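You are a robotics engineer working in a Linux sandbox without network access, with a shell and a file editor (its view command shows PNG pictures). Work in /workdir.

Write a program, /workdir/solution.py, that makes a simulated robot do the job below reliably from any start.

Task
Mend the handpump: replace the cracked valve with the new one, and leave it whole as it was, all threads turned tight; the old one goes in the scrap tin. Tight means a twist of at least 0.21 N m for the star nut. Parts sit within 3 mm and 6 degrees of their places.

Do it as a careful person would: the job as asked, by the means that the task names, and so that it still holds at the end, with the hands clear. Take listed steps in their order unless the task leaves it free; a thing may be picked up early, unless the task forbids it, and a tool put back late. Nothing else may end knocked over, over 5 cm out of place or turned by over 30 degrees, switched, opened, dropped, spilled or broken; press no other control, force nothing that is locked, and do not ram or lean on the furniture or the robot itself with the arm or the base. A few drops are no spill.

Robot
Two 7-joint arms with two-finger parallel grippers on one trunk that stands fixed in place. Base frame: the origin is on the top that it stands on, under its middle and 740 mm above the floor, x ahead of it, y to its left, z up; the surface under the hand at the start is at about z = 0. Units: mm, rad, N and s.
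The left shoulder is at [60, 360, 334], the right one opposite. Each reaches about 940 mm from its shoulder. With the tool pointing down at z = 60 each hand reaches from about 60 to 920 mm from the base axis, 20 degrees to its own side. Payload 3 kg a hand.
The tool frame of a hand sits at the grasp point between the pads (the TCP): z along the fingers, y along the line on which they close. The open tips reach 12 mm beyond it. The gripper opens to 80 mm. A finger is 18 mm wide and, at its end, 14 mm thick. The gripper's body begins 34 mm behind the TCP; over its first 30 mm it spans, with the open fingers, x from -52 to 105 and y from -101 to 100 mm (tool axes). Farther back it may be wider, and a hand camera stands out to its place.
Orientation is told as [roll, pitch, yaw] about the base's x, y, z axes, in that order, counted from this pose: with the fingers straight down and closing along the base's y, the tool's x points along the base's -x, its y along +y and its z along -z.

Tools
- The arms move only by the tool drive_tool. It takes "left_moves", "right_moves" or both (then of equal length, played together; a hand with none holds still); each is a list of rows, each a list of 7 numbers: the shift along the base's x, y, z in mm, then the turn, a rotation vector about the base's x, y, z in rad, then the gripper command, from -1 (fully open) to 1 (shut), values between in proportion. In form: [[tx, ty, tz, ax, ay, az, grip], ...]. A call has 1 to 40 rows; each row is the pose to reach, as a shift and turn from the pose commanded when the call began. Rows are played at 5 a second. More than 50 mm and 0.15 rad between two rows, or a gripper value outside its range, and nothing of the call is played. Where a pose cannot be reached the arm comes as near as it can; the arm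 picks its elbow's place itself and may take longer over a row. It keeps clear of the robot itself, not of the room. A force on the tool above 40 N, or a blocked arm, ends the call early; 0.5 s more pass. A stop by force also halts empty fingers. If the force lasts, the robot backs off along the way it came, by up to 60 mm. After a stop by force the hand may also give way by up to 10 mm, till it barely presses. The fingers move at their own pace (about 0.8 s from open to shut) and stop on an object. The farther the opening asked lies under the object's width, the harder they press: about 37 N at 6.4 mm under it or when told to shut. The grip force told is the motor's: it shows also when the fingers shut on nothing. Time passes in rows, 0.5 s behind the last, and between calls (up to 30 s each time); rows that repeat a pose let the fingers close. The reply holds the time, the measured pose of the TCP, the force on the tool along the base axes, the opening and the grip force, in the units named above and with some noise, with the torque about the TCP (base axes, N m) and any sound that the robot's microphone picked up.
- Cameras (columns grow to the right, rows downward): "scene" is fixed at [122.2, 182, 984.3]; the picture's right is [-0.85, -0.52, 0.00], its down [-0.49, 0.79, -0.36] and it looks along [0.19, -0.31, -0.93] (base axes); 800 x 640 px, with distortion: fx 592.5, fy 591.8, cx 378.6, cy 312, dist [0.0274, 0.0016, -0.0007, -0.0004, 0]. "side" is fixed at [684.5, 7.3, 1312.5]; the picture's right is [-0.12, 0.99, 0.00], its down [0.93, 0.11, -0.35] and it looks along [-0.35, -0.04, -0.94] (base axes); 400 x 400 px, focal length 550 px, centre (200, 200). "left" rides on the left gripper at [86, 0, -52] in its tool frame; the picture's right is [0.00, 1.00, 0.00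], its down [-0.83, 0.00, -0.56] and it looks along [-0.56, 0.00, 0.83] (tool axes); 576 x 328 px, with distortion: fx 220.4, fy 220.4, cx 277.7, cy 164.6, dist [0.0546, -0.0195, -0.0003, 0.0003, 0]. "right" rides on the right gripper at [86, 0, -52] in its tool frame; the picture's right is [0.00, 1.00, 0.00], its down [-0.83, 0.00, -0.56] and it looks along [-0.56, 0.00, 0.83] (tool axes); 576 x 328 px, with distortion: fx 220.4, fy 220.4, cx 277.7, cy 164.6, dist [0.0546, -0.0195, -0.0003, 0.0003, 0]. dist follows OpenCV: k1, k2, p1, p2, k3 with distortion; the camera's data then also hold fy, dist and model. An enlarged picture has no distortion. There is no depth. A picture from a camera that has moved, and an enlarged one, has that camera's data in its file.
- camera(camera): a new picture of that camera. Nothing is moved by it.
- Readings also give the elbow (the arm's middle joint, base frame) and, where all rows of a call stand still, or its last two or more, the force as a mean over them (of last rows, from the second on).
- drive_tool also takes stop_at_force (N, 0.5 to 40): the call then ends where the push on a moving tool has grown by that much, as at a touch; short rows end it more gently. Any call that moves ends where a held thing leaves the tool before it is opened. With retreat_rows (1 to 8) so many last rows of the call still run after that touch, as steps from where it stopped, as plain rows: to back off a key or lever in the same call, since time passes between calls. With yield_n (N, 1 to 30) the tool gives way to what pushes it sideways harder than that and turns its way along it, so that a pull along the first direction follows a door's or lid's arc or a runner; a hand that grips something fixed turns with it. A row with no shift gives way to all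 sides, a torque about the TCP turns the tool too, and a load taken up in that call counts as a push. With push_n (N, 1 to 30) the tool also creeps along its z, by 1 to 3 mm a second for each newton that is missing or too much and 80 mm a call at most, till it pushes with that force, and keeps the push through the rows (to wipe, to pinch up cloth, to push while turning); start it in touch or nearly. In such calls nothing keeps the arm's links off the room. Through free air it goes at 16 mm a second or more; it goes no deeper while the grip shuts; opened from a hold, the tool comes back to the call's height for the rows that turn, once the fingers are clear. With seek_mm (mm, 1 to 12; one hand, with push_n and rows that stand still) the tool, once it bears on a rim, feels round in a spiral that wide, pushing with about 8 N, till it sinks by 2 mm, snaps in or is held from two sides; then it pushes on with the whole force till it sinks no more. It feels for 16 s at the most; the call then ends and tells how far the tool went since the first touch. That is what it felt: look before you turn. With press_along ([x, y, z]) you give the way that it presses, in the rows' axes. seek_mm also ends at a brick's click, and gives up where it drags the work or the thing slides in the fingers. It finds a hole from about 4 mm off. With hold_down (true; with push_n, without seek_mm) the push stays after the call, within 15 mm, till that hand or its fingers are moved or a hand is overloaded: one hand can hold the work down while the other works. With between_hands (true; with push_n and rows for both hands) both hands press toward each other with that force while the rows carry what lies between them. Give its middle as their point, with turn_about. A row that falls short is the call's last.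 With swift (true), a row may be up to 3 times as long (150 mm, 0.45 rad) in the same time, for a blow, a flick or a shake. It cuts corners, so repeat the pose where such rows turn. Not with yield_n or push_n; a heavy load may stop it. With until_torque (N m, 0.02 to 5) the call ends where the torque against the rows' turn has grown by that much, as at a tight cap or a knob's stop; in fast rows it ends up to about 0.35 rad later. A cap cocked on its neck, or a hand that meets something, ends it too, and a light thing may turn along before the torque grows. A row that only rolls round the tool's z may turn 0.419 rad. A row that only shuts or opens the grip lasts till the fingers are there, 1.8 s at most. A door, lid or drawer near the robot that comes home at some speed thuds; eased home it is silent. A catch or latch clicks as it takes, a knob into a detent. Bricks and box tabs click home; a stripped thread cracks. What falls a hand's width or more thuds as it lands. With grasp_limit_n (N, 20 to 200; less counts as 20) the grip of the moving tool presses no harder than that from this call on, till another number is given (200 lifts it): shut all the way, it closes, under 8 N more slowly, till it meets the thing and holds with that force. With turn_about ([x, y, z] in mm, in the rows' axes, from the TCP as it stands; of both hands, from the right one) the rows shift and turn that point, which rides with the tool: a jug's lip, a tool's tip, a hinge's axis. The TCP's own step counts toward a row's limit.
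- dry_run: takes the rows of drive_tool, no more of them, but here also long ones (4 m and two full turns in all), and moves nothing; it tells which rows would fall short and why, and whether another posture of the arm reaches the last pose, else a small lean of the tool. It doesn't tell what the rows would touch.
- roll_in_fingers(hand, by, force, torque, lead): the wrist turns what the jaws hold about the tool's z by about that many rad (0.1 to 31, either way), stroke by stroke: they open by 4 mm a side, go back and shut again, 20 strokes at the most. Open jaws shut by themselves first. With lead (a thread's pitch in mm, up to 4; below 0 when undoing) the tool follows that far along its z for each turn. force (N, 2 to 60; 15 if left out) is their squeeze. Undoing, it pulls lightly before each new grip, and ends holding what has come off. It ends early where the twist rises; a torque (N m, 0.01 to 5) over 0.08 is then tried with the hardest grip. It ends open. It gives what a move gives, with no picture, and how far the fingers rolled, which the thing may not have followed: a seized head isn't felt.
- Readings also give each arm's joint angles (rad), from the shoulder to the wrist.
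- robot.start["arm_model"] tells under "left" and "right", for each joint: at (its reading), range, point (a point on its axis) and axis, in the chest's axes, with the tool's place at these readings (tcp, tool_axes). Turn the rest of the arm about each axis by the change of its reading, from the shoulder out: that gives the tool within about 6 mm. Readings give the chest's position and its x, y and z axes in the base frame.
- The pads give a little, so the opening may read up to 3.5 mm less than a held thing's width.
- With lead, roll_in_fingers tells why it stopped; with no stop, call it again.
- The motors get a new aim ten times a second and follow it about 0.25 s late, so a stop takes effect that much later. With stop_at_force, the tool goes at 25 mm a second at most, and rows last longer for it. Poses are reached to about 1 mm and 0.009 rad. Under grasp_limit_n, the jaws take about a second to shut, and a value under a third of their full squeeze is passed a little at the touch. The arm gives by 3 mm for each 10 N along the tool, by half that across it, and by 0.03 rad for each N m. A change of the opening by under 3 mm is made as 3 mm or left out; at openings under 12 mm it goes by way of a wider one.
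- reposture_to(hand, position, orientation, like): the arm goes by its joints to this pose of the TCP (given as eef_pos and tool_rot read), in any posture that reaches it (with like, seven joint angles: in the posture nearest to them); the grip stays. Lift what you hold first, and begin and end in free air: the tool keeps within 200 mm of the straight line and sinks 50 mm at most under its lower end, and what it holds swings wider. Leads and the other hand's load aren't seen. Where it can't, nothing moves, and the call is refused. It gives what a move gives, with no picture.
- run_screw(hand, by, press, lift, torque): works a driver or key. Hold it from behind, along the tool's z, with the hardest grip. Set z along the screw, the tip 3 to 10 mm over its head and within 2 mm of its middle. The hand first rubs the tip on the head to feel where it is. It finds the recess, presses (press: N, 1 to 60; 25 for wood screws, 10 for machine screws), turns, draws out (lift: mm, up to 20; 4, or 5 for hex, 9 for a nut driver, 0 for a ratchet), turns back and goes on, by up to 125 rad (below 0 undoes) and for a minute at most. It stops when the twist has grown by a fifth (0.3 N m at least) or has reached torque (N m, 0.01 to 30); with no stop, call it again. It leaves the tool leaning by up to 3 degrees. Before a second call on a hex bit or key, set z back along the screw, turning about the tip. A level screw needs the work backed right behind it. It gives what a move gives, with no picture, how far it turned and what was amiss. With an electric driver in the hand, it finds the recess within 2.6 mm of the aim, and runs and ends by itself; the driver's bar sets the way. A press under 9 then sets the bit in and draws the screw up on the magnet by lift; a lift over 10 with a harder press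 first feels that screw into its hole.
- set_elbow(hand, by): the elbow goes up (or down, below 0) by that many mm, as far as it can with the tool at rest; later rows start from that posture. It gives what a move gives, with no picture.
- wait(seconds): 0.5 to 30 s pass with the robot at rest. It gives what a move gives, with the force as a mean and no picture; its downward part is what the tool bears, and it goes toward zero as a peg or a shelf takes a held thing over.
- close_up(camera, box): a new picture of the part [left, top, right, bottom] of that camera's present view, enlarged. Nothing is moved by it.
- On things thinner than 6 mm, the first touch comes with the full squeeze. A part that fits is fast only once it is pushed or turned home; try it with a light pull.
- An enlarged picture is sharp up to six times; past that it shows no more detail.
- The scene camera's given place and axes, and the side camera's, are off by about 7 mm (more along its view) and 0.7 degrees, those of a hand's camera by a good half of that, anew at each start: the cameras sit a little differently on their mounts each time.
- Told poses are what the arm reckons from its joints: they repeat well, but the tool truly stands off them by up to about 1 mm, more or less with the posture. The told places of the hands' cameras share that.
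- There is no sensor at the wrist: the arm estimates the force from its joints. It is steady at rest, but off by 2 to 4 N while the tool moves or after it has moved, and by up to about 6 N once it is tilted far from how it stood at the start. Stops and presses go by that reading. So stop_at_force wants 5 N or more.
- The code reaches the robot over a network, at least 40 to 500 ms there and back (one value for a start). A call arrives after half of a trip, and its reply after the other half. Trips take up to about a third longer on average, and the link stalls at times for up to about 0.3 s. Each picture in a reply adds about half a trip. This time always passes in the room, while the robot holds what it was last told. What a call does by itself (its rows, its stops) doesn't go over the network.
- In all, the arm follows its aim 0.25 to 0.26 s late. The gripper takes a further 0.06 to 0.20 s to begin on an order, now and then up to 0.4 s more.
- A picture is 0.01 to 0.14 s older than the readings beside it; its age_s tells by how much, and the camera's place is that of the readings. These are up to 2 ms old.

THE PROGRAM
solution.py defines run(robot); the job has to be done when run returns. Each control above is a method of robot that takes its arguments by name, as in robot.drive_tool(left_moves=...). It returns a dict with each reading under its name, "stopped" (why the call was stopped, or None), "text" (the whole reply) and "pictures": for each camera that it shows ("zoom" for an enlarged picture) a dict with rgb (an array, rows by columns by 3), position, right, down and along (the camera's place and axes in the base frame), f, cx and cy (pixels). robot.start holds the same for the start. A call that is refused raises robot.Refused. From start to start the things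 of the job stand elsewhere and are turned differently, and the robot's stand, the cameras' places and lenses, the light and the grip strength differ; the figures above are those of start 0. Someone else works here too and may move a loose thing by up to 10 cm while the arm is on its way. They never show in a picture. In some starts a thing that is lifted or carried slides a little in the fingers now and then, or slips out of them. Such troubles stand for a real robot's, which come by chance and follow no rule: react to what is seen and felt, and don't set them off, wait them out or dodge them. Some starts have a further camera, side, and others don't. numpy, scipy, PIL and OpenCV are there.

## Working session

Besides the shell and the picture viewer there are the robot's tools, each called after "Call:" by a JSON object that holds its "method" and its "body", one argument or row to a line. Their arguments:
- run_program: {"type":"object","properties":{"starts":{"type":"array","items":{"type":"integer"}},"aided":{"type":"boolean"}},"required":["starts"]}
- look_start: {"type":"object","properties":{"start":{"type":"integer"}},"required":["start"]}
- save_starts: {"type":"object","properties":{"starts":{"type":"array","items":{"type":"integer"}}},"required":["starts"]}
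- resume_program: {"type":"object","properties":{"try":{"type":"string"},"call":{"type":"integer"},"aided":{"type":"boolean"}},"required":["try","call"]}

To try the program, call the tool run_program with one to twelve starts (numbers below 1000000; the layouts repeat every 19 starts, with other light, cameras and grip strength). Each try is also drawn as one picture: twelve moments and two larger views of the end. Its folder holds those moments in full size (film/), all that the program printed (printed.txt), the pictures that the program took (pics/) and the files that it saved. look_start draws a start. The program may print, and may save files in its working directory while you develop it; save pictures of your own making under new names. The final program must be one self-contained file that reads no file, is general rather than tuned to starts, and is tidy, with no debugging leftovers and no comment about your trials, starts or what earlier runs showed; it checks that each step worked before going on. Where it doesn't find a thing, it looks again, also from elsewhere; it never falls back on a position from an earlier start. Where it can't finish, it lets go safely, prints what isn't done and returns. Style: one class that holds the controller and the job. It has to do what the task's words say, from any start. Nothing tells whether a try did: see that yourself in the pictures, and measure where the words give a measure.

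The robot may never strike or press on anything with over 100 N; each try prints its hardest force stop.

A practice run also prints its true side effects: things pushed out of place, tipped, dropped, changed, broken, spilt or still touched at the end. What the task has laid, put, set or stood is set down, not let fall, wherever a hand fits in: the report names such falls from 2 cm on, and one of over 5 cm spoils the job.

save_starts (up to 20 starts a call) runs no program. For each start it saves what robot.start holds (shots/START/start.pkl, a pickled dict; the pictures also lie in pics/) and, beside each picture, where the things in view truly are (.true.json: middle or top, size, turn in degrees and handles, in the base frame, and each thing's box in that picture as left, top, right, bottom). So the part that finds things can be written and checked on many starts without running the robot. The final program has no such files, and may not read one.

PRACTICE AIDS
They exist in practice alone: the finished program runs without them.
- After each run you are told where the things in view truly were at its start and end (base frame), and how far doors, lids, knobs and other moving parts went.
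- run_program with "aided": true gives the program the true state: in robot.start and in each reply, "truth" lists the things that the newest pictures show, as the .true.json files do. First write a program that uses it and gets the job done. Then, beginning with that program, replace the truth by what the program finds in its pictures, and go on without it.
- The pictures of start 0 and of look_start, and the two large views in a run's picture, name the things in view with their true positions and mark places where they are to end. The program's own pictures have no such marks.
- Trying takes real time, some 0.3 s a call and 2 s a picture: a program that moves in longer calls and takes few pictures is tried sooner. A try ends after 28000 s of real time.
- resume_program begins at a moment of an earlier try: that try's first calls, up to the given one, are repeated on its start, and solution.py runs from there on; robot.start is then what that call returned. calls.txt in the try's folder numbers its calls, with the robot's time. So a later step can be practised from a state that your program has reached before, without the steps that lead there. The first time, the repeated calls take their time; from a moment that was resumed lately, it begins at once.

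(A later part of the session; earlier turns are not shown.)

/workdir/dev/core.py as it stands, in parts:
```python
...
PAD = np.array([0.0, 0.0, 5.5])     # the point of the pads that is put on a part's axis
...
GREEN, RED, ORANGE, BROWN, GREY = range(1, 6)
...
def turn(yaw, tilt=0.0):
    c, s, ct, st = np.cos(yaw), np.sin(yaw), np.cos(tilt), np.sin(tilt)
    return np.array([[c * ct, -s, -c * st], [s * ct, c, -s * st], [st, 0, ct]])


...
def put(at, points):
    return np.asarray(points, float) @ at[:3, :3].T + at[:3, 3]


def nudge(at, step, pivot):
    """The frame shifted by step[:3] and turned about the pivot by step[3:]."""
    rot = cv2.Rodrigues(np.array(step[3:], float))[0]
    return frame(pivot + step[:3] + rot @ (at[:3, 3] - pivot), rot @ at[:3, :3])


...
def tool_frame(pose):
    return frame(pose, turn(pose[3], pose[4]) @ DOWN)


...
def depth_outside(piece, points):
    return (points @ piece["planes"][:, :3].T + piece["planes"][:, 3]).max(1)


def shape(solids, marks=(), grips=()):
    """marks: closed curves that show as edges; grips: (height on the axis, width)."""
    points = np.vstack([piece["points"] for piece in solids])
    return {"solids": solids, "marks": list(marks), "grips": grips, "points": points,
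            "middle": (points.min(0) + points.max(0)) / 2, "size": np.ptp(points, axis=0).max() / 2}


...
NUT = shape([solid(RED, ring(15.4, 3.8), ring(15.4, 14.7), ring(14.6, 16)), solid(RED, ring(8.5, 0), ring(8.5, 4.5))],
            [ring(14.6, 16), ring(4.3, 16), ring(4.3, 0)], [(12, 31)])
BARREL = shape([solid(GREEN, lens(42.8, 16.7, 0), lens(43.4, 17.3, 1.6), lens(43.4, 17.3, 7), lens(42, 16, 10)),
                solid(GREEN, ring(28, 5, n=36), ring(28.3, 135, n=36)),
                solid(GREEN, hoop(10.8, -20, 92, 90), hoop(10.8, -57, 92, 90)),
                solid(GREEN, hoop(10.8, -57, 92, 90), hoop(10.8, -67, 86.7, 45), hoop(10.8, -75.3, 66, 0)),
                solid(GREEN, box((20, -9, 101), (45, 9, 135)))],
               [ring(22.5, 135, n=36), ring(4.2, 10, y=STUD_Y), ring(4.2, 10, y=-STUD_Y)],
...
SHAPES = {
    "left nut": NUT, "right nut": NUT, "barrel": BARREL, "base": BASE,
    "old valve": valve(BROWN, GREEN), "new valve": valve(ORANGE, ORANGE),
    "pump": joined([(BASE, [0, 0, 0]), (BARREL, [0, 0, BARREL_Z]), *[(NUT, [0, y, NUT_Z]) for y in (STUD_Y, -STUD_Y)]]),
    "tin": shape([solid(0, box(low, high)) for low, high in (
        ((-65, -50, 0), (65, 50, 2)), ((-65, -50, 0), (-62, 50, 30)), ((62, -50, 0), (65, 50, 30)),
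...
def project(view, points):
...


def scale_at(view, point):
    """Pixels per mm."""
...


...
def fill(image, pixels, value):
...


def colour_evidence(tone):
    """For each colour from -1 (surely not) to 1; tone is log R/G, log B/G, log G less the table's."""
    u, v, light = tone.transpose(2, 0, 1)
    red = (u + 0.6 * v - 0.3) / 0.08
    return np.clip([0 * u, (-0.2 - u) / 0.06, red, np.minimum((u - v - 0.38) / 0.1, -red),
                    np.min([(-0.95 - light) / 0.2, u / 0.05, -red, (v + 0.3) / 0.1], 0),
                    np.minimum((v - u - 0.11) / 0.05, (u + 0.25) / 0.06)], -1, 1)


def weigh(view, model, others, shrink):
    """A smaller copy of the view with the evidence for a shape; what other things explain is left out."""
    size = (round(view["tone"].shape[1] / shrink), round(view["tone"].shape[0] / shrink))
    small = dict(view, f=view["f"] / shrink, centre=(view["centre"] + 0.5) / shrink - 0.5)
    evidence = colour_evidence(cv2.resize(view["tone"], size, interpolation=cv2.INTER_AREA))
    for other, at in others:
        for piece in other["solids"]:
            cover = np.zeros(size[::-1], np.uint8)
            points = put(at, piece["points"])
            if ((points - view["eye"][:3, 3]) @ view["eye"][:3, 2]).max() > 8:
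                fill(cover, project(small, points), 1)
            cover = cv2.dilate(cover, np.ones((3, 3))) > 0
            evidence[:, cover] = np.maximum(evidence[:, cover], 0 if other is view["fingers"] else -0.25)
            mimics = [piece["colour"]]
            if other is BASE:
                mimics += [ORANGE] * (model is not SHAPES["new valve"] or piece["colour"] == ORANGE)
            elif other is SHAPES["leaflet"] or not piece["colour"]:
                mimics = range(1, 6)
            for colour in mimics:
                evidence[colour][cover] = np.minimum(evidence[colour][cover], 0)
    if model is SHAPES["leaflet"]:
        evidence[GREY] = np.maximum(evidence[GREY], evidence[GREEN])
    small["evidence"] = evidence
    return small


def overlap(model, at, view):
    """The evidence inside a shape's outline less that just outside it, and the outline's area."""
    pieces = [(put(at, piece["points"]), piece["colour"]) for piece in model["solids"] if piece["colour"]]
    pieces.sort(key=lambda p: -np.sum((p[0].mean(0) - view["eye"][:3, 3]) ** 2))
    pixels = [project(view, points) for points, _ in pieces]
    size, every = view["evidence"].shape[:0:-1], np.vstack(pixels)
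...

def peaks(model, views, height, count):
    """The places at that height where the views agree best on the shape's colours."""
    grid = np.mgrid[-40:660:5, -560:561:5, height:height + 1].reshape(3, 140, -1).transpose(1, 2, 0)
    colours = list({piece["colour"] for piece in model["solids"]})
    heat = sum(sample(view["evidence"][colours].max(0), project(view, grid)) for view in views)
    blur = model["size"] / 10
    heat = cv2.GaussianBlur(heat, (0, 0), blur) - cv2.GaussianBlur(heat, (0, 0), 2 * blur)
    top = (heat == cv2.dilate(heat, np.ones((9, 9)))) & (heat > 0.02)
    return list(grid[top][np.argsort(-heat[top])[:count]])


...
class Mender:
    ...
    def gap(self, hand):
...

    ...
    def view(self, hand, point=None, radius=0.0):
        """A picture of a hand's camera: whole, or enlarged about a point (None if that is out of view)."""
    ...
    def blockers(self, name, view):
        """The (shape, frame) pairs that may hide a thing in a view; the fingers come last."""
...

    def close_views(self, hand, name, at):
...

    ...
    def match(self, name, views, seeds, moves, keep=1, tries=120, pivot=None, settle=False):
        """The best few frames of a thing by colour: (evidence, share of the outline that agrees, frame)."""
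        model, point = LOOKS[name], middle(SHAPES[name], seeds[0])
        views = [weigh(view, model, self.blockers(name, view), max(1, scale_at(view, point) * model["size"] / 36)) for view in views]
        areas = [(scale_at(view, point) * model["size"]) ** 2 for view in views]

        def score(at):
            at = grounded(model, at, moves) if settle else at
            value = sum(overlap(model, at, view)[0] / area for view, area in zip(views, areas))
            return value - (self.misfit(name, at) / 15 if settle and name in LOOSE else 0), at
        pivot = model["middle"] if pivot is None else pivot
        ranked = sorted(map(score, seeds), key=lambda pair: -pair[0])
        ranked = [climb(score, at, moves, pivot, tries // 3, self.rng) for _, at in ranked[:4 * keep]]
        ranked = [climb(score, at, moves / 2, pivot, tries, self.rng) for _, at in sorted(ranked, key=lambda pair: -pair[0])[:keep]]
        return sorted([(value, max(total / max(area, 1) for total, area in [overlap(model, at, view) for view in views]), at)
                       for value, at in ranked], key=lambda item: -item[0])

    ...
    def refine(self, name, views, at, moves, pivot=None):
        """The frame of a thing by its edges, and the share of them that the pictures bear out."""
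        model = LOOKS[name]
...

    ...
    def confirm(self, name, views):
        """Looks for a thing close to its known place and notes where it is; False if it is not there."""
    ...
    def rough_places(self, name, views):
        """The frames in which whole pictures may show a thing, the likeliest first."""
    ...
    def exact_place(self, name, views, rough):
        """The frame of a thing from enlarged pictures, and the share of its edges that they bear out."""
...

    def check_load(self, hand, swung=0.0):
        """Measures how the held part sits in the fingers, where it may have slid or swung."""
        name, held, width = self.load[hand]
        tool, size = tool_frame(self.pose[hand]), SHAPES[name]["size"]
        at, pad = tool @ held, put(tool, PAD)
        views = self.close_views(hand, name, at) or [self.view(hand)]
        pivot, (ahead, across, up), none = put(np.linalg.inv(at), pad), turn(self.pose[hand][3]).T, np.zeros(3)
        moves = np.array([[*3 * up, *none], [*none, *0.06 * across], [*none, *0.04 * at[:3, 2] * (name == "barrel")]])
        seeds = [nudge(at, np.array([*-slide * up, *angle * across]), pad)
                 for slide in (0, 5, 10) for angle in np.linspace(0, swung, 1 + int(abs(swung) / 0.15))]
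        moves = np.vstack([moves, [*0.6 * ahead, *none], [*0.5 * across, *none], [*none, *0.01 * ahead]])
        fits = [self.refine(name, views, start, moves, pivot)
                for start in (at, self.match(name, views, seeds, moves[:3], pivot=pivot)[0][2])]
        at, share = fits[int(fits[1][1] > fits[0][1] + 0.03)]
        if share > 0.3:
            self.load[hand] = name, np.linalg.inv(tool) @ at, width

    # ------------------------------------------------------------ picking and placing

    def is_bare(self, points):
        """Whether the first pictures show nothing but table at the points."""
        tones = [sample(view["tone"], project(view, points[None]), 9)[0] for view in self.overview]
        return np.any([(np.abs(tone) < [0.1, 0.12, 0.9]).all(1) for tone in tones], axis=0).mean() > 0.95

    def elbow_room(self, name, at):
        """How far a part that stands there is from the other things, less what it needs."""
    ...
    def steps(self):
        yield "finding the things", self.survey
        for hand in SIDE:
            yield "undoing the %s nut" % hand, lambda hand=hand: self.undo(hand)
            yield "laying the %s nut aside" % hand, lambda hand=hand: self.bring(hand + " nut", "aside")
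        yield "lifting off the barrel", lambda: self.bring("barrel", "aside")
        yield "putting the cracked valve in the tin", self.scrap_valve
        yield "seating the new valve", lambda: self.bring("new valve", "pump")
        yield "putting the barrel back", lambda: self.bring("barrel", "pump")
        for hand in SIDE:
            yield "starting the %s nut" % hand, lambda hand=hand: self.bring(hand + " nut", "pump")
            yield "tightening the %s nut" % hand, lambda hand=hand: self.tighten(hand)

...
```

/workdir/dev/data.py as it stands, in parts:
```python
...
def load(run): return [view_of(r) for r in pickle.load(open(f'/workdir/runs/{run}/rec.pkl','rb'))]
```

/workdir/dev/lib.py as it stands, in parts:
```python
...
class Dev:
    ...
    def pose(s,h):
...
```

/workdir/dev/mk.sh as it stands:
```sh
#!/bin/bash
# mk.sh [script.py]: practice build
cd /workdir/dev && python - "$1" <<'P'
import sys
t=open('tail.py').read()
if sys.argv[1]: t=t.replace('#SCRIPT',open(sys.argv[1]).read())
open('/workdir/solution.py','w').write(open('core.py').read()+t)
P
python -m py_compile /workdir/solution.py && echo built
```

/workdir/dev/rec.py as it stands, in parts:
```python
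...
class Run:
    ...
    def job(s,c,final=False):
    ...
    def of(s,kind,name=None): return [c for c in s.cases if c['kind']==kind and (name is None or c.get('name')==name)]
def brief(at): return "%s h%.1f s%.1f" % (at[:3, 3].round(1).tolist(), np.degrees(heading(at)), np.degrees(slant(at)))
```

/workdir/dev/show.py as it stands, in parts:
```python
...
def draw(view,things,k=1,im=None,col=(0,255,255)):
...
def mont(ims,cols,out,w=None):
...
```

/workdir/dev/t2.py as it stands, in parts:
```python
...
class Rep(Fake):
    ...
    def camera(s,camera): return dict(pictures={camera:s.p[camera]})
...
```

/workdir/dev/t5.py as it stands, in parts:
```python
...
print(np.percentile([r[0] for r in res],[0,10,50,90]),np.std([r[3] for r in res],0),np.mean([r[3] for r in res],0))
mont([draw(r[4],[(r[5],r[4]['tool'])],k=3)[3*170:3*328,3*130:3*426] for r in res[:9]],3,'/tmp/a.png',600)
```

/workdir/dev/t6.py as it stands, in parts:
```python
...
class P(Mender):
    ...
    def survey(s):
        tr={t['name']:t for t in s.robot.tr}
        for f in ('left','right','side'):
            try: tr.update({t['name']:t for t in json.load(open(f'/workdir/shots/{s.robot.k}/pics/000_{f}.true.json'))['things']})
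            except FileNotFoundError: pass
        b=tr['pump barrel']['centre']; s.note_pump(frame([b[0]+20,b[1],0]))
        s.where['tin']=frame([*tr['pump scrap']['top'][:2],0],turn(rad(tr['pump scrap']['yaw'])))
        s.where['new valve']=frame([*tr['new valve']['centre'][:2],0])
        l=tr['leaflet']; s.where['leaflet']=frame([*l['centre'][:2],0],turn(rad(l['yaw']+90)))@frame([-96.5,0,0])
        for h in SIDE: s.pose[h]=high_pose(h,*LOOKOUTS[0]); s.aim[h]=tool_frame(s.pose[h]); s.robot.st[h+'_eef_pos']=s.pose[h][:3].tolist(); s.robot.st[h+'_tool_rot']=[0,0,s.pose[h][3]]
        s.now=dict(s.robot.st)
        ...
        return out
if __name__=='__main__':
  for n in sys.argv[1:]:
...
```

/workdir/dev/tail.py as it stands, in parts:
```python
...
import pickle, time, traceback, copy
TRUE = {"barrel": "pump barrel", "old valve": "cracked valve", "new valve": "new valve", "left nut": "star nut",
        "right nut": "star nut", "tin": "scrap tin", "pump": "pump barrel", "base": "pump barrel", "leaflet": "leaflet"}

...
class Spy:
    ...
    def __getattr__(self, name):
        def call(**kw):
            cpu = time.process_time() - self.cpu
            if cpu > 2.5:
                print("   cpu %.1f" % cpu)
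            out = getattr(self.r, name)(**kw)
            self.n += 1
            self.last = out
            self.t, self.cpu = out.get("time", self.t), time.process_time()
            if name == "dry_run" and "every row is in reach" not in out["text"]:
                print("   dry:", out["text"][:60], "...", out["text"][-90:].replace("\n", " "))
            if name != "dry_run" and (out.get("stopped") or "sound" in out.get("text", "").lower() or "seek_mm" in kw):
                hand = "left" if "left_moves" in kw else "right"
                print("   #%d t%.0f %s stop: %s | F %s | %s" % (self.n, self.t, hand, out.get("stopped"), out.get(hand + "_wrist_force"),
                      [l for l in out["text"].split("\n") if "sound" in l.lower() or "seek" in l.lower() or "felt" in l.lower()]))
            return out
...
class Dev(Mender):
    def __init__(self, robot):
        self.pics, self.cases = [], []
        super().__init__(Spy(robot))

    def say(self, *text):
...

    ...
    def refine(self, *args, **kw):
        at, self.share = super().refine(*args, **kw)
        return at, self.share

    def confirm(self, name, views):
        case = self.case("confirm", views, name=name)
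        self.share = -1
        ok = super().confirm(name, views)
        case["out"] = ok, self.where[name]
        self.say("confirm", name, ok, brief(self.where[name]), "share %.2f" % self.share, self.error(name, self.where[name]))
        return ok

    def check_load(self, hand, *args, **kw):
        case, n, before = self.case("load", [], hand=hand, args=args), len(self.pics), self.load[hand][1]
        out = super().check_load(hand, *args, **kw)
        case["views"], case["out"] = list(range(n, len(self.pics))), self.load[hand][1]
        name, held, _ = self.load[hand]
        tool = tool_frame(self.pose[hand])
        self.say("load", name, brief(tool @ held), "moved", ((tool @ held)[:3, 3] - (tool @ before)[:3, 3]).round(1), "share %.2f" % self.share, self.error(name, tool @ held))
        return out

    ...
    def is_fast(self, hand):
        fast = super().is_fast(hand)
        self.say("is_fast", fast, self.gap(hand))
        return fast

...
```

```bash
cd /workdir/dev && python - <<'E'
from rec import *
ims=[]
for run in('016_start0','016_start2','016_start11'):
    r=Run(run); c=r.of('confirm','barrel')[0]; m,views=r.job(c); v=views[0]
    w=weigh(v,BARREL,m.blockers('barrel',v),1)
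    ims+= [draw(v,[(BARREL,c['where']['barrel'])],k=1),((w['evidence'][GREEN]+1)*127).astype(np.uint8)[...,None].repeat(3,2)]
    c=r.of('load')[1]; m,views=r.job(c); v=views[0]; ims.append(draw(v,[(NUT,v['tool']@c['out'])]))
mont(ims,3,'/tmp/a.png',576)
E
```

```text
(no output)
```

View /tmp/a.png

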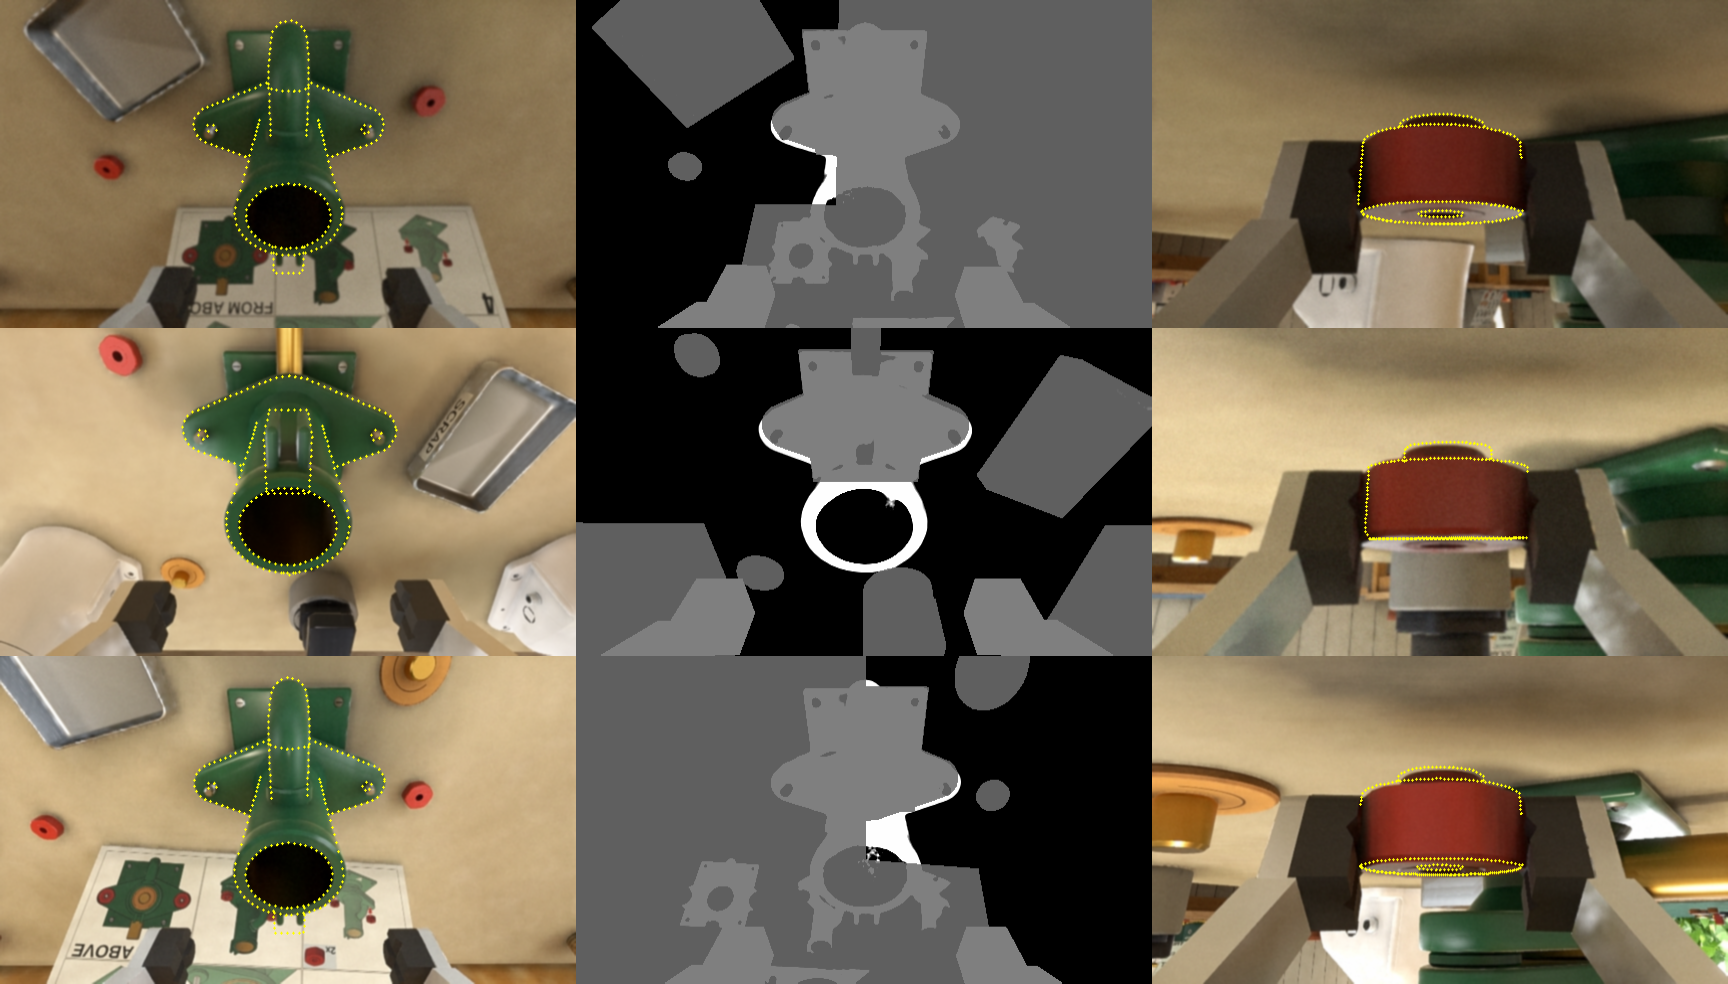

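```bash
cd /workdir/dev && python - <<'E'
s=open('core.py').read()
def rep(a,b,n=1):
    global s
    assert s.count(a)>=1,a
    s=s.replace(a,b)
a=s.index('def colour_evidence('); b=s.index('def peaks(')
s=s[:a]+'''def colour_evidence(tone):
    """For each colour from -1 (surely not) to 1; tone is counted from the table's. Black may be the barrel's bore."""
    u, v, light = tone.transpose(2, 0, 1)
    red = (u + 0.6 * v - 0.3) / 0.08
    return np.clip([0 * u, np.maximum((-0.2 - u) / 0.06, np.minimum(0, (-2.2 - light) / 0.3)), red,
                    np.minimum((u - v - 0.38) / 0.1, -red),
                    np.min([(-0.95 - light) / 0.2, u / 0.05, -red, (v + 0.3) / 0.1], 0),
                    np.minimum((v - u - 0.11) / 0.05, (u + 0.25) / 0.06)], -1, 1)


def cover(view, points, size):
    """The pixels that a convex solid covers, also where it reaches behind the camera."""
    mask, depth = np.zeros(size[::-1], np.uint8), (points - view["eye"][:3, 3]) @ view["eye"][:3, 2] - 8
    front, back = depth > 0, depth <= 0
    if front.any():
        share = depth[front, None] / (depth[front, None] - depth[back])
        cuts = points[front, None] + (points[back] - points[front, None]) * share[..., None]
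        fill(mask, project(view, np.vstack([points[front], cuts.reshape(-1, 3)])).clip(-4000, 4000), 1)
    return cv2.dilate(mask, np.ones((3, 3))) > 0


def weigh(view, model, others, shrink, distance=np.inf):
    """A smaller copy of the view with the evidence for a shape that is about so far from the camera.

    Things of the same colour give no evidence for it, and things in front of it little against it.
    """
    size = (round(view["tone"].shape[1] / shrink), round(view["tone"].shape[0] / shrink))
    small = dict(view, f=view["f"] / shrink, centre=(view["centre"] + 0.5) / shrink - 0.5)
    evidence = colour_evidence(cv2.resize(view["tone"], size, interpolation=cv2.INTER_AREA))
    for other, at in others:
        for piece in other["solids"]:
            mask = cover(small, put(at, piece["points"]), size)
            if depth_outside(piece, put(np.linalg.inv(at), view["eye"][None, :3, 3]))[0] < distance - model["size"] / 2:
                evidence[:, mask] = np.maximum(evidence[:, mask], 0 if other is view["fingers"] else -0.2)
            for colour in [piece["colour"]] if piece["colour"] not in (0, GREY) else range(1, 6):
                evidence[colour][mask] = np.minimum(evidence[colour][mask], 0.15)
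    if model is SHAPES["leaflet"]:
        evidence[GREY] = np.maximum(evidence[GREY], evidence[GREEN])
    return dict(small, evidence=evidence)


def overlap(model, at, view):
    """The evidence inside a shape's outline less that just outside it; and how far that inside agrees (-1 to 1)."""
    pieces = [(put(at, piece["points"]), piece["colour"]) for piece in model["solids"] if piece["colour"]]
    pieces.sort(key=lambda p: -np.sum((p[0].mean(0) - view["eye"][:3, 3]) ** 2))
    pixels = [project(view, points) for points, _ in pieces]
    size, every = view["evidence"].shape[:0:-1], np.vstack(pixels)
    low, high = np.clip(every.min(0) - 5, 0, size).astype(int), np.clip(every.max(0) + 7, 0, size).astype(int)
    if (high <= low).any():
        return 0.0, 0.0
    label = np.zeros((high - low)[::-1], np.uint8)
    for outline, (_, colour) in zip(pixels, pieces):
        fill(label, outline - low, colour)
    window = view["evidence"][:, low[1]:high[1], low[0]:high[0]]
    inside = np.take_along_axis(window, label[None], 0)
    border = (cv2.dilate(label, np.ones((11, 11))) > 0) & (cv2.dilate(label, np.ones((5, 5))) == 0)
    total = float(inside.sum() - 2 * (window[model["solids"][0]["colour"]][border] - 0.15).clip(0).sum())
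    return total, total / (np.abs(inside).sum() + 10)


'''+s[b:]
rep('''max(1, scale_at(view, point) * model["size"] / 36)) for view in views]''','''max(1, scale_at(view, point) * model["size"] / 36),
                       np.linalg.norm(point - view["eye"][:3, 3])) for view in views]''')
rep('''max(total / max(area, 1) for total, area in [overlap(model, at, view) for view in views])''','''max(overlap(model, at, view)[1] for view in views)''')
rep('''fits[int(fits[1][1] > fits[0][1] + 0.03)]''','''fits[int(fits[1][1] > fits[0][1] + 0.1)]''')
open('core.py','w').write(s)
E
cat > t7.py <<'E'
# replays recorded perception cases: t7.py kinds run...
from rec import *
import sys,time
TRUE = {"barrel": "pump barrel", "old valve": "cracked valve", "new valve": "new valve", "left nut": "star nut","right nut": "star nut", "tin": "scrap tin", "pump": "pump barrel", "leaflet": "leaflet"}
def err(name,at,views):
    seen=[t for v in views[::-1] for t in v['truth'] if t['name']==TRUE[name]]
    if not seen or name=='leaflet': return ''
    model=SHAPES['barrel' if name=='pump' else name]
    c=put(at,model['middle']*[0,0,1]+([-20.5,0,0] if model is BARREL else 0)+np.array([0,0,54*(name=='pump')]))
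    t=min(seen,key=lambda t:np.linalg.norm(c-t['centre'])); return 'err %s tilt %s'%((c-t['centre']).round(1),t.get('tilt'))
if __name__=='__main__':
  kinds=sys.argv[1].split(','); lim=int(sys.argv[2])
  for run in sys.argv[3:]:
    r=Run(run); cnt={}
    for k,c in enumerate(r.cases):
        name=c.get('name') or (c['load'][c['hand']][0] if c['kind']=='load' else '')
        if c['kind'] not in kinds and c['kind']+':'+name not in kinds: continue
        cnt[c['kind'],name]=cnt.get((c['kind'],name),0)+1
        if cnt[c['kind'],name]>lim: continue
        m,views=r.job(c); t=time.time(); log=[]
        om,orf=m.match,m.refine
        def mt(*a,**k): o=om(*a,**k); log.append('a%.2f'%o[0][1]); return o
        def rf(*a,**k): o=orf(*a,**k); log.append('s%.2f'%o[1]); return o
        m.match,m.refine=mt,rf
        if c['kind']=='confirm': ok=m.confirm(name,views); out=(ok,brief(m.where[name]),err(name,m.where[name],views),*log)
        if c['kind']=='rough': f=m.rough_places(name,views); out=[brief(a)+' '+err(name,a,views) for a in f[:2]]
        if c['kind']=='exact': at,sh=m.exact_place(name,views,c['rough']); out=(len(views),brief(at),round(sh,2),err(name,at,views))
        if c['kind']=='load':
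            m.close_views=lambda *a:views; m.check_load(c['hand'],*c['args']); at=views[0]['tool']@m.load[c['hand']][1]; out=(brief(at),err(name,at,views),*log)
        print(run[4:],k,c['kind'],name,*out,'%.1fs'%(time.time()-t))
E
python t7.py confirm,load,rough 1 016_start0 016_start2 016_start9 016_start11 | cut -c1-190
```

```text
start0 2 rough pump [378.4, -48.6, 0.0] h0.1 s0.0 err [-0.1  1.4 -0.5] tilt 0 [378.0, -49.9, 0.0] h0.2 s0.0 err [-0.5  0.  -0.5] tilt 0 3.0s
start0 4 rough leaflet [526.5, 1.1, 0.0] h-0.8 s0.0  [526.0, 1.3, 0.0] h-0.6 s0.0  0.3s
start0 5 rough tin [315.9, -205.0, 0.0] h116.3 s0.0 err [ 1.9 -0.   0. ] tilt 0 [620.4, 171.8, 0.0] h0.6 s0.0 err [306.4 376.8   0. ] tilt 0 0.5s
start0 7 rough new valve [231.2, 131.2, 3.8] h7.0 s6.9 err [1.9 1.4 3.2] tilt 0 [661.9, 552.2, 55.9] h-77.5 s110.1 err [433.4 412.3  41.3] tilt 0 1.6s
start0 12 load right nut [449.7, -280.2, 18.8] h-46.8 s0.7 err [ 0.7 -1.2 -0.2] tilt 0 a0.84 s0.98 s0.98 0.1s
start0 13 confirm right nut True [450.7, -278.5, 0.0] h-46.2 s0.0 err [ 0.7 -0.5  0. ] tilt 0 a0.96 s0.95 s0.95 0.1s
start0 17 load left nut [369.4, 99.7, 20.1] h-29.0 s0.7 err [ 1.4 -1.3  0.1] tilt 0 a0.79 s0.94 s0.74 0.1s
start0 18 confirm left nut True [370.4, 99.7, 0.0] h-29.0 s0.0 err [ 1.4 -1.3  0. ] tilt 0 a0.97 s0.88 s0.88 0.1s
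start0 19 confirm barrel True [379.6, -50.4, 54.3] h-0.3 s0.0 err [ 1.1 -0.2 -0.2] tilt 0 a0.68 s0.74 s0.73 0.1s
start0 20 rough barrel [379.0, -48.4, 51.6] h-2.8 s1.8 err [ 2.5  1.8 -2.3] tilt 0 [441.2, -25.7, 57.3] h72.5 s41.6 err [ 35.9  -8.6 -24. ] tilt 0 6.7s
start2 2 rough pump [276.5, 48.7, 0.0] h0.1 s0.0 err [-3.  -1.3 -0.5] tilt 0 [277.2, 50.9, 0.0] h21.5 s0.0 err [-0.9 -6.6 -0.5] tilt 0 3.3s
start2 4 rough leaflet [443.8, 108.7, 0.0] h-10.2 s0.0  [440.9, 111.8, 0.0] h-11.1 s0.0  0.4s
start2 5 rough tin [250.7, -152.6, 0.0] h158.5 s0.0 err [ 0.7 -2.6  0. ] tilt 0 [535.0, 240.9, 0.0] h91.4 s0.0 err [285.  390.9   0. ] tilt 0 0.5s
start2 7 rough new valve [49.7, 213.3, 6.8] h11.5 s10.6 err [4.8 5.8 6.1] tilt 0 [698.6, -269.7, 30.6] h62.3 s67.7 err [ 646.  -478.4   23.5] tilt 0 1.7s
start2 12 load right nut [449.4, -180.5, 19.0] h-16.0 s0.4 err [-1.6  1.5  0. ] tilt 0 a0.71 s0.98 s0.68 0.1s
start2 13 confirm right nut True [451.7, -180.0, 0.0] h-16.4 s0.0 err [-0.3  1.   0. ] tilt 0 a0.96 s0.91 s0.92 0.1s
start2 17 load left nut [331.5, 199.2, 19.7] h-58.8 s6.6 err [-0.3 -0.2 -0.3] tilt 0 a0.80 s0.73 s0.71 0.1s
start2 18 confirm left nut True [329.0, 200.6, 0.0] h-59.1 s0.0 err [-0.   1.6  0. ] tilt 0 a0.97 s0.83 s0.82 0.1s
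start2 19 confirm barrel True [279.0, 51.0, 55.1] h-0.1 s0.0 err [-0.5  1.1  0.6] tilt 0 a0.66 s0.82 s0.81 0.1s
start2 20 rough barrel [273.5, 53.2, 50.6] h-16.0 s2.6 err [-2.4  7.5 -3.1] tilt 0 [204.7, -173.5, 45.4] h-21.4 s89.7 err [ -30.6 -160.3  -56. ] tilt 0 6.5s
start9 2 rough pump [377.0, -3.2, 0.0] h0.2 s0.0 err [-1.5 -3.2 -0.5] tilt 0 [376.8, -3.2, 0.0] h1.3 s0.0 err [-1.7 -3.7 -0.5] tilt 0 3.1s
start9 4 rough leaflet [499.2, 17.7, 0.0] h-5.5 s0.0  [497.6, 18.4, 0.0] h-5.5 s0.0  0.3s
start9 5 rough tin [317.5, -184.7, 0.0] h83.1 s0.0 err [ 1.5 -2.7  0. ] tilt 0 [735.5, -462.0, 0.0] h16.6 s0.0 err [ 419.5 -280.     0. ] tilt 0 0.5s
start9 7 rough new valve [335.9, 232.3, 6.5] h2.8 s10.8 err [-1.7 -1.7  5.9] tilt 0 [337.1, 244.5, 27.2] h-164.9 s56.1 err [ 8.8 15.5 22. ] tilt 0 1.6s
start9 12 load right nut [489.3, -258.3, 19.2] h-46.5 s0.2 err [ 0.3 -0.4  0.2] tilt 1 a0.66 s0.96 s0.76 0.1s
start9 13 confirm right nut True [491.2, -260.8, 0.0] h-46.4 s0.0 err [1.2 0.2 0. ] tilt 0 a0.97 s0.90 s0.90 0.1s
start9 17 load left nut [449.2, 261.2, 21.2] h1.0 s8.8 err [ 0.2 -0.  -0.9] tilt 0 a0.76 s0.74 s0.74 0.1s
start9 18 confirm left nut True [451.4, 260.1, 0.0] h4.0 s0.0 err [0.4 0.1 0. ] tilt 0 a0.98 s0.89 s0.76 0.1s
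start9 19 confirm barrel True [378.8, -0.5, 54.7] h0.0 s0.0 err [ 0.3 -0.5  0.2] tilt 0 a0.69 s0.85 s0.84 0.1s
start9 20 rough barrel [378.0, -1.0, 52.6] h0.6 s0.7 err [ 0.2 -0.9 -1.7] tilt 0 6.6s
start11 2 rough pump [378.3, 52.7, 0.0] h0.1 s0.0 err [-1.2  2.7 -0.5] tilt 0 [374.9, 50.7, 0.0] h178.5 s0.0 err [36.4  0.2 -0.5] tilt 0 3.1s
start11 4 rough leaflet [510.1, 5.0, 0.0] h-5.9 s0.0  [511.3, 2.4, 0.0] h-5.6 s0.0  0.3s
start11 5 rough tin [292.0, -133.5, 0.0] h104.6 s0.0 err [1.  1.5 0. ] tilt 0 [1.1, 7.3, 0.0] h35.6 s0.0 err [-289.9  142.3    0. ] tilt 0 0.5s
start11 7 rough new valve [288.5, 169.0, 3.5] h4.3 s6.2 err [0.4 2.  3. ] tilt 0 [381.2, 442.2, 3.8] h-9.6 s6.3 err [ 93.6 276.1   3.2] tilt 0 1.7s
start11 12 load right nut [447.9, -259.7, 19.8] h-46.1 s0.8 err [-2.2  0.4 -0.2] tilt 0 a0.81 s0.97 s0.73 0.1s
start11 13 confirm right nut True [451.7, -259.7, 0.0] h-46.1 s0.0 err [-1.3  1.3  0. ] tilt 0 a0.97 s0.95 s0.95 0.1s
start11 17 load left nut [409.4, 199.8, 19.4] h-28.7 s0.6 err [-1.6  0.8 -0.6] tilt 0 a0.88 s0.90 s0.90 0.1s
start11 18 confirm left nut True [410.7, 200.1, 0.0] h-29.2 s0.0 err [-1.3  0.1  0. ] tilt 0 a0.96 s0.87 s0.87 0.1s
start11 19 confirm barrel True [376.8, 50.5, 54.0] h-0.3 s0.0 err [-2.7  0.6 -0.5] tilt 0 a0.66 s0.79 s0.80 0.1s
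start11 20 rough barrel [375.6, 51.9, 51.4] h1.2 s1.7 err [-2.   1.2 -2.5] tilt 0 [445.9, 53.9, 72.0] h66.0 s47.7 err [ 29.8 -17.3 -14.4] tilt 0 6.7s
```

```bash
cd /workdir/dev && python - <<'E'
s=open('core.py').read()
def rep(a,b,n=1):
    global s
    assert s.count(a)>=1,a
    s=s.replace(a,b)
a=s.index('    def check_load('); b=s.index('    # ------------------------------------------------------------ picking')
s=s[:a]+'''    def check_load(self, hand, swung=0.0):
        """Measures how the held part sits in the fingers, where it may have slid or swung."""
        name, held, width = self.load[hand]
        views = self.close_views(hand, name, tool_frame(self.pose[hand]) @ held) or [self.view(hand)]
        tool, (ahead, across, up), none = views[0]["tool"], turn(self.pose[hand][3]).T, np.zeros(3)
        at, pivot, fits = tool @ held, put(np.linalg.inv(held), PAD), []
        shifts = np.array([[*3 * up, *none], [*0.6 * ahead, *none], [*0.5 * across, *none]])
        turns = np.array([[*none, *0.06 * across], [*none, *0.04 * at[:3, 2] * (name == "barrel")], [*none, *0.01 * ahead]])
        for doubt, moves, angles in ((0, shifts, [0]), (0.05, np.vstack([shifts, turns]), np.linspace(0, swung, 1 + int(abs(swung) / 0.15)))):
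            seeds = [nudge(at, np.array([*-slide * up, *angle * across]), put(tool, PAD)) for slide in (0, 5, 10) for angle in angles]
            for start in (at, self.match(name, views, seeds, moves, pivot=pivot)[0][2]):
                found, share = self.refine(name, views, start, moves, pivot)
                fits.append((share - doubt, found))
        share, at = max(fits, key=lambda fit: fit[0])
        if share > 0.3:
            self.load[hand] = name, np.linalg.inv(tool) @ at, width

'''+s[b:]
open('core.py','w').write(s)
s=open('tail.py').read()
rep('''        at, self.share = super().refine(*args, **kw)
        return at, self.share''','''        at, share = super().refine(*args, **kw)
        self.shares.append(round(float(share), 2))
        return at, share''')
rep("self.pics, self.cases = [], []","self.pics, self.cases, self.shares = [], [], []")
rep("self.share = -1","self.shares = []")
rep('''"share %.2f" % self.share''','''self.shares''')
rep("        out = super().check_load(","        self.shares = []\n        out = super().check_load(")
rep('''out.get("stopped"), out.get''','''(out.get("stopped") or "")[:90].replace("the force on the tool changed by as much as was asked", "touch")[:75], out.get''')
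rep('''        self.say("is_fast", fast, self.gap(hand))''','''        print("fast" if fast else "FREE", end=" ")''')
open('tail.py','w').write(s)
E
python t7.py load 1 016_start0 016_start2 016_start9 016_start11 | cut -c1-190; ./mk.sh
```

```text
start0 12 load right nut [449.7, -279.0, 19.3] h-46.8 s0.4 err [ 0.8 -0.   0.3] tilt 0 a0.77 s0.97 s0.98 a0.83 s0.97 s0.96 0.2s
start0 17 load left nut [369.6, 99.8, 20.1] h-29.0 s0.6 err [ 1.7 -1.2  0.1] tilt 0 a0.64 s0.95 s0.93 a0.80 s0.95 s0.74 0.2s
start2 12 load right nut [449.2, -179.5, 19.0] h-16.0 s0.4 err [-1.8  2.5  0. ] tilt 0 a0.53 s0.98 s0.98 a0.73 s0.99 s0.94 0.2s
start2 17 load left nut [329.2, 198.4, 20.7] h-58.8 s0.6 err [-1.7 -0.6  0.7] tilt 0 a0.67 s0.89 s0.93 a0.81 s0.83 s0.79 0.2s
start9 12 load right nut [489.5, -258.6, 19.5] h-46.5 s0.0 err [ 0.6 -0.6  0.5] tilt 1 a0.54 s0.98 s0.98 a0.72 s0.98 s0.74 0.2s
start9 17 load left nut [449.2, 259.5, 22.2] h1.0 s0.8 err [ 0.2 -0.5  0.2] tilt 0 a0.60 s0.93 s0.92 a0.80 s0.93 s0.74 0.2s
start11 12 load right nut [448.7, -258.7, 20.0] h-46.1 s0.7 err [-1.3  1.3 -0. ] tilt 0 a0.72 s0.98 s0.98 a0.79 s0.98 s0.98 0.2s
start11 17 load left nut [409.1, 199.3, 19.9] h-28.7 s0.6 err [-1.9  0.3 -0.1] tilt 0 a0.79 s0.91 s0.95 a0.90 s0.91 s0.91 0.2s
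built
```

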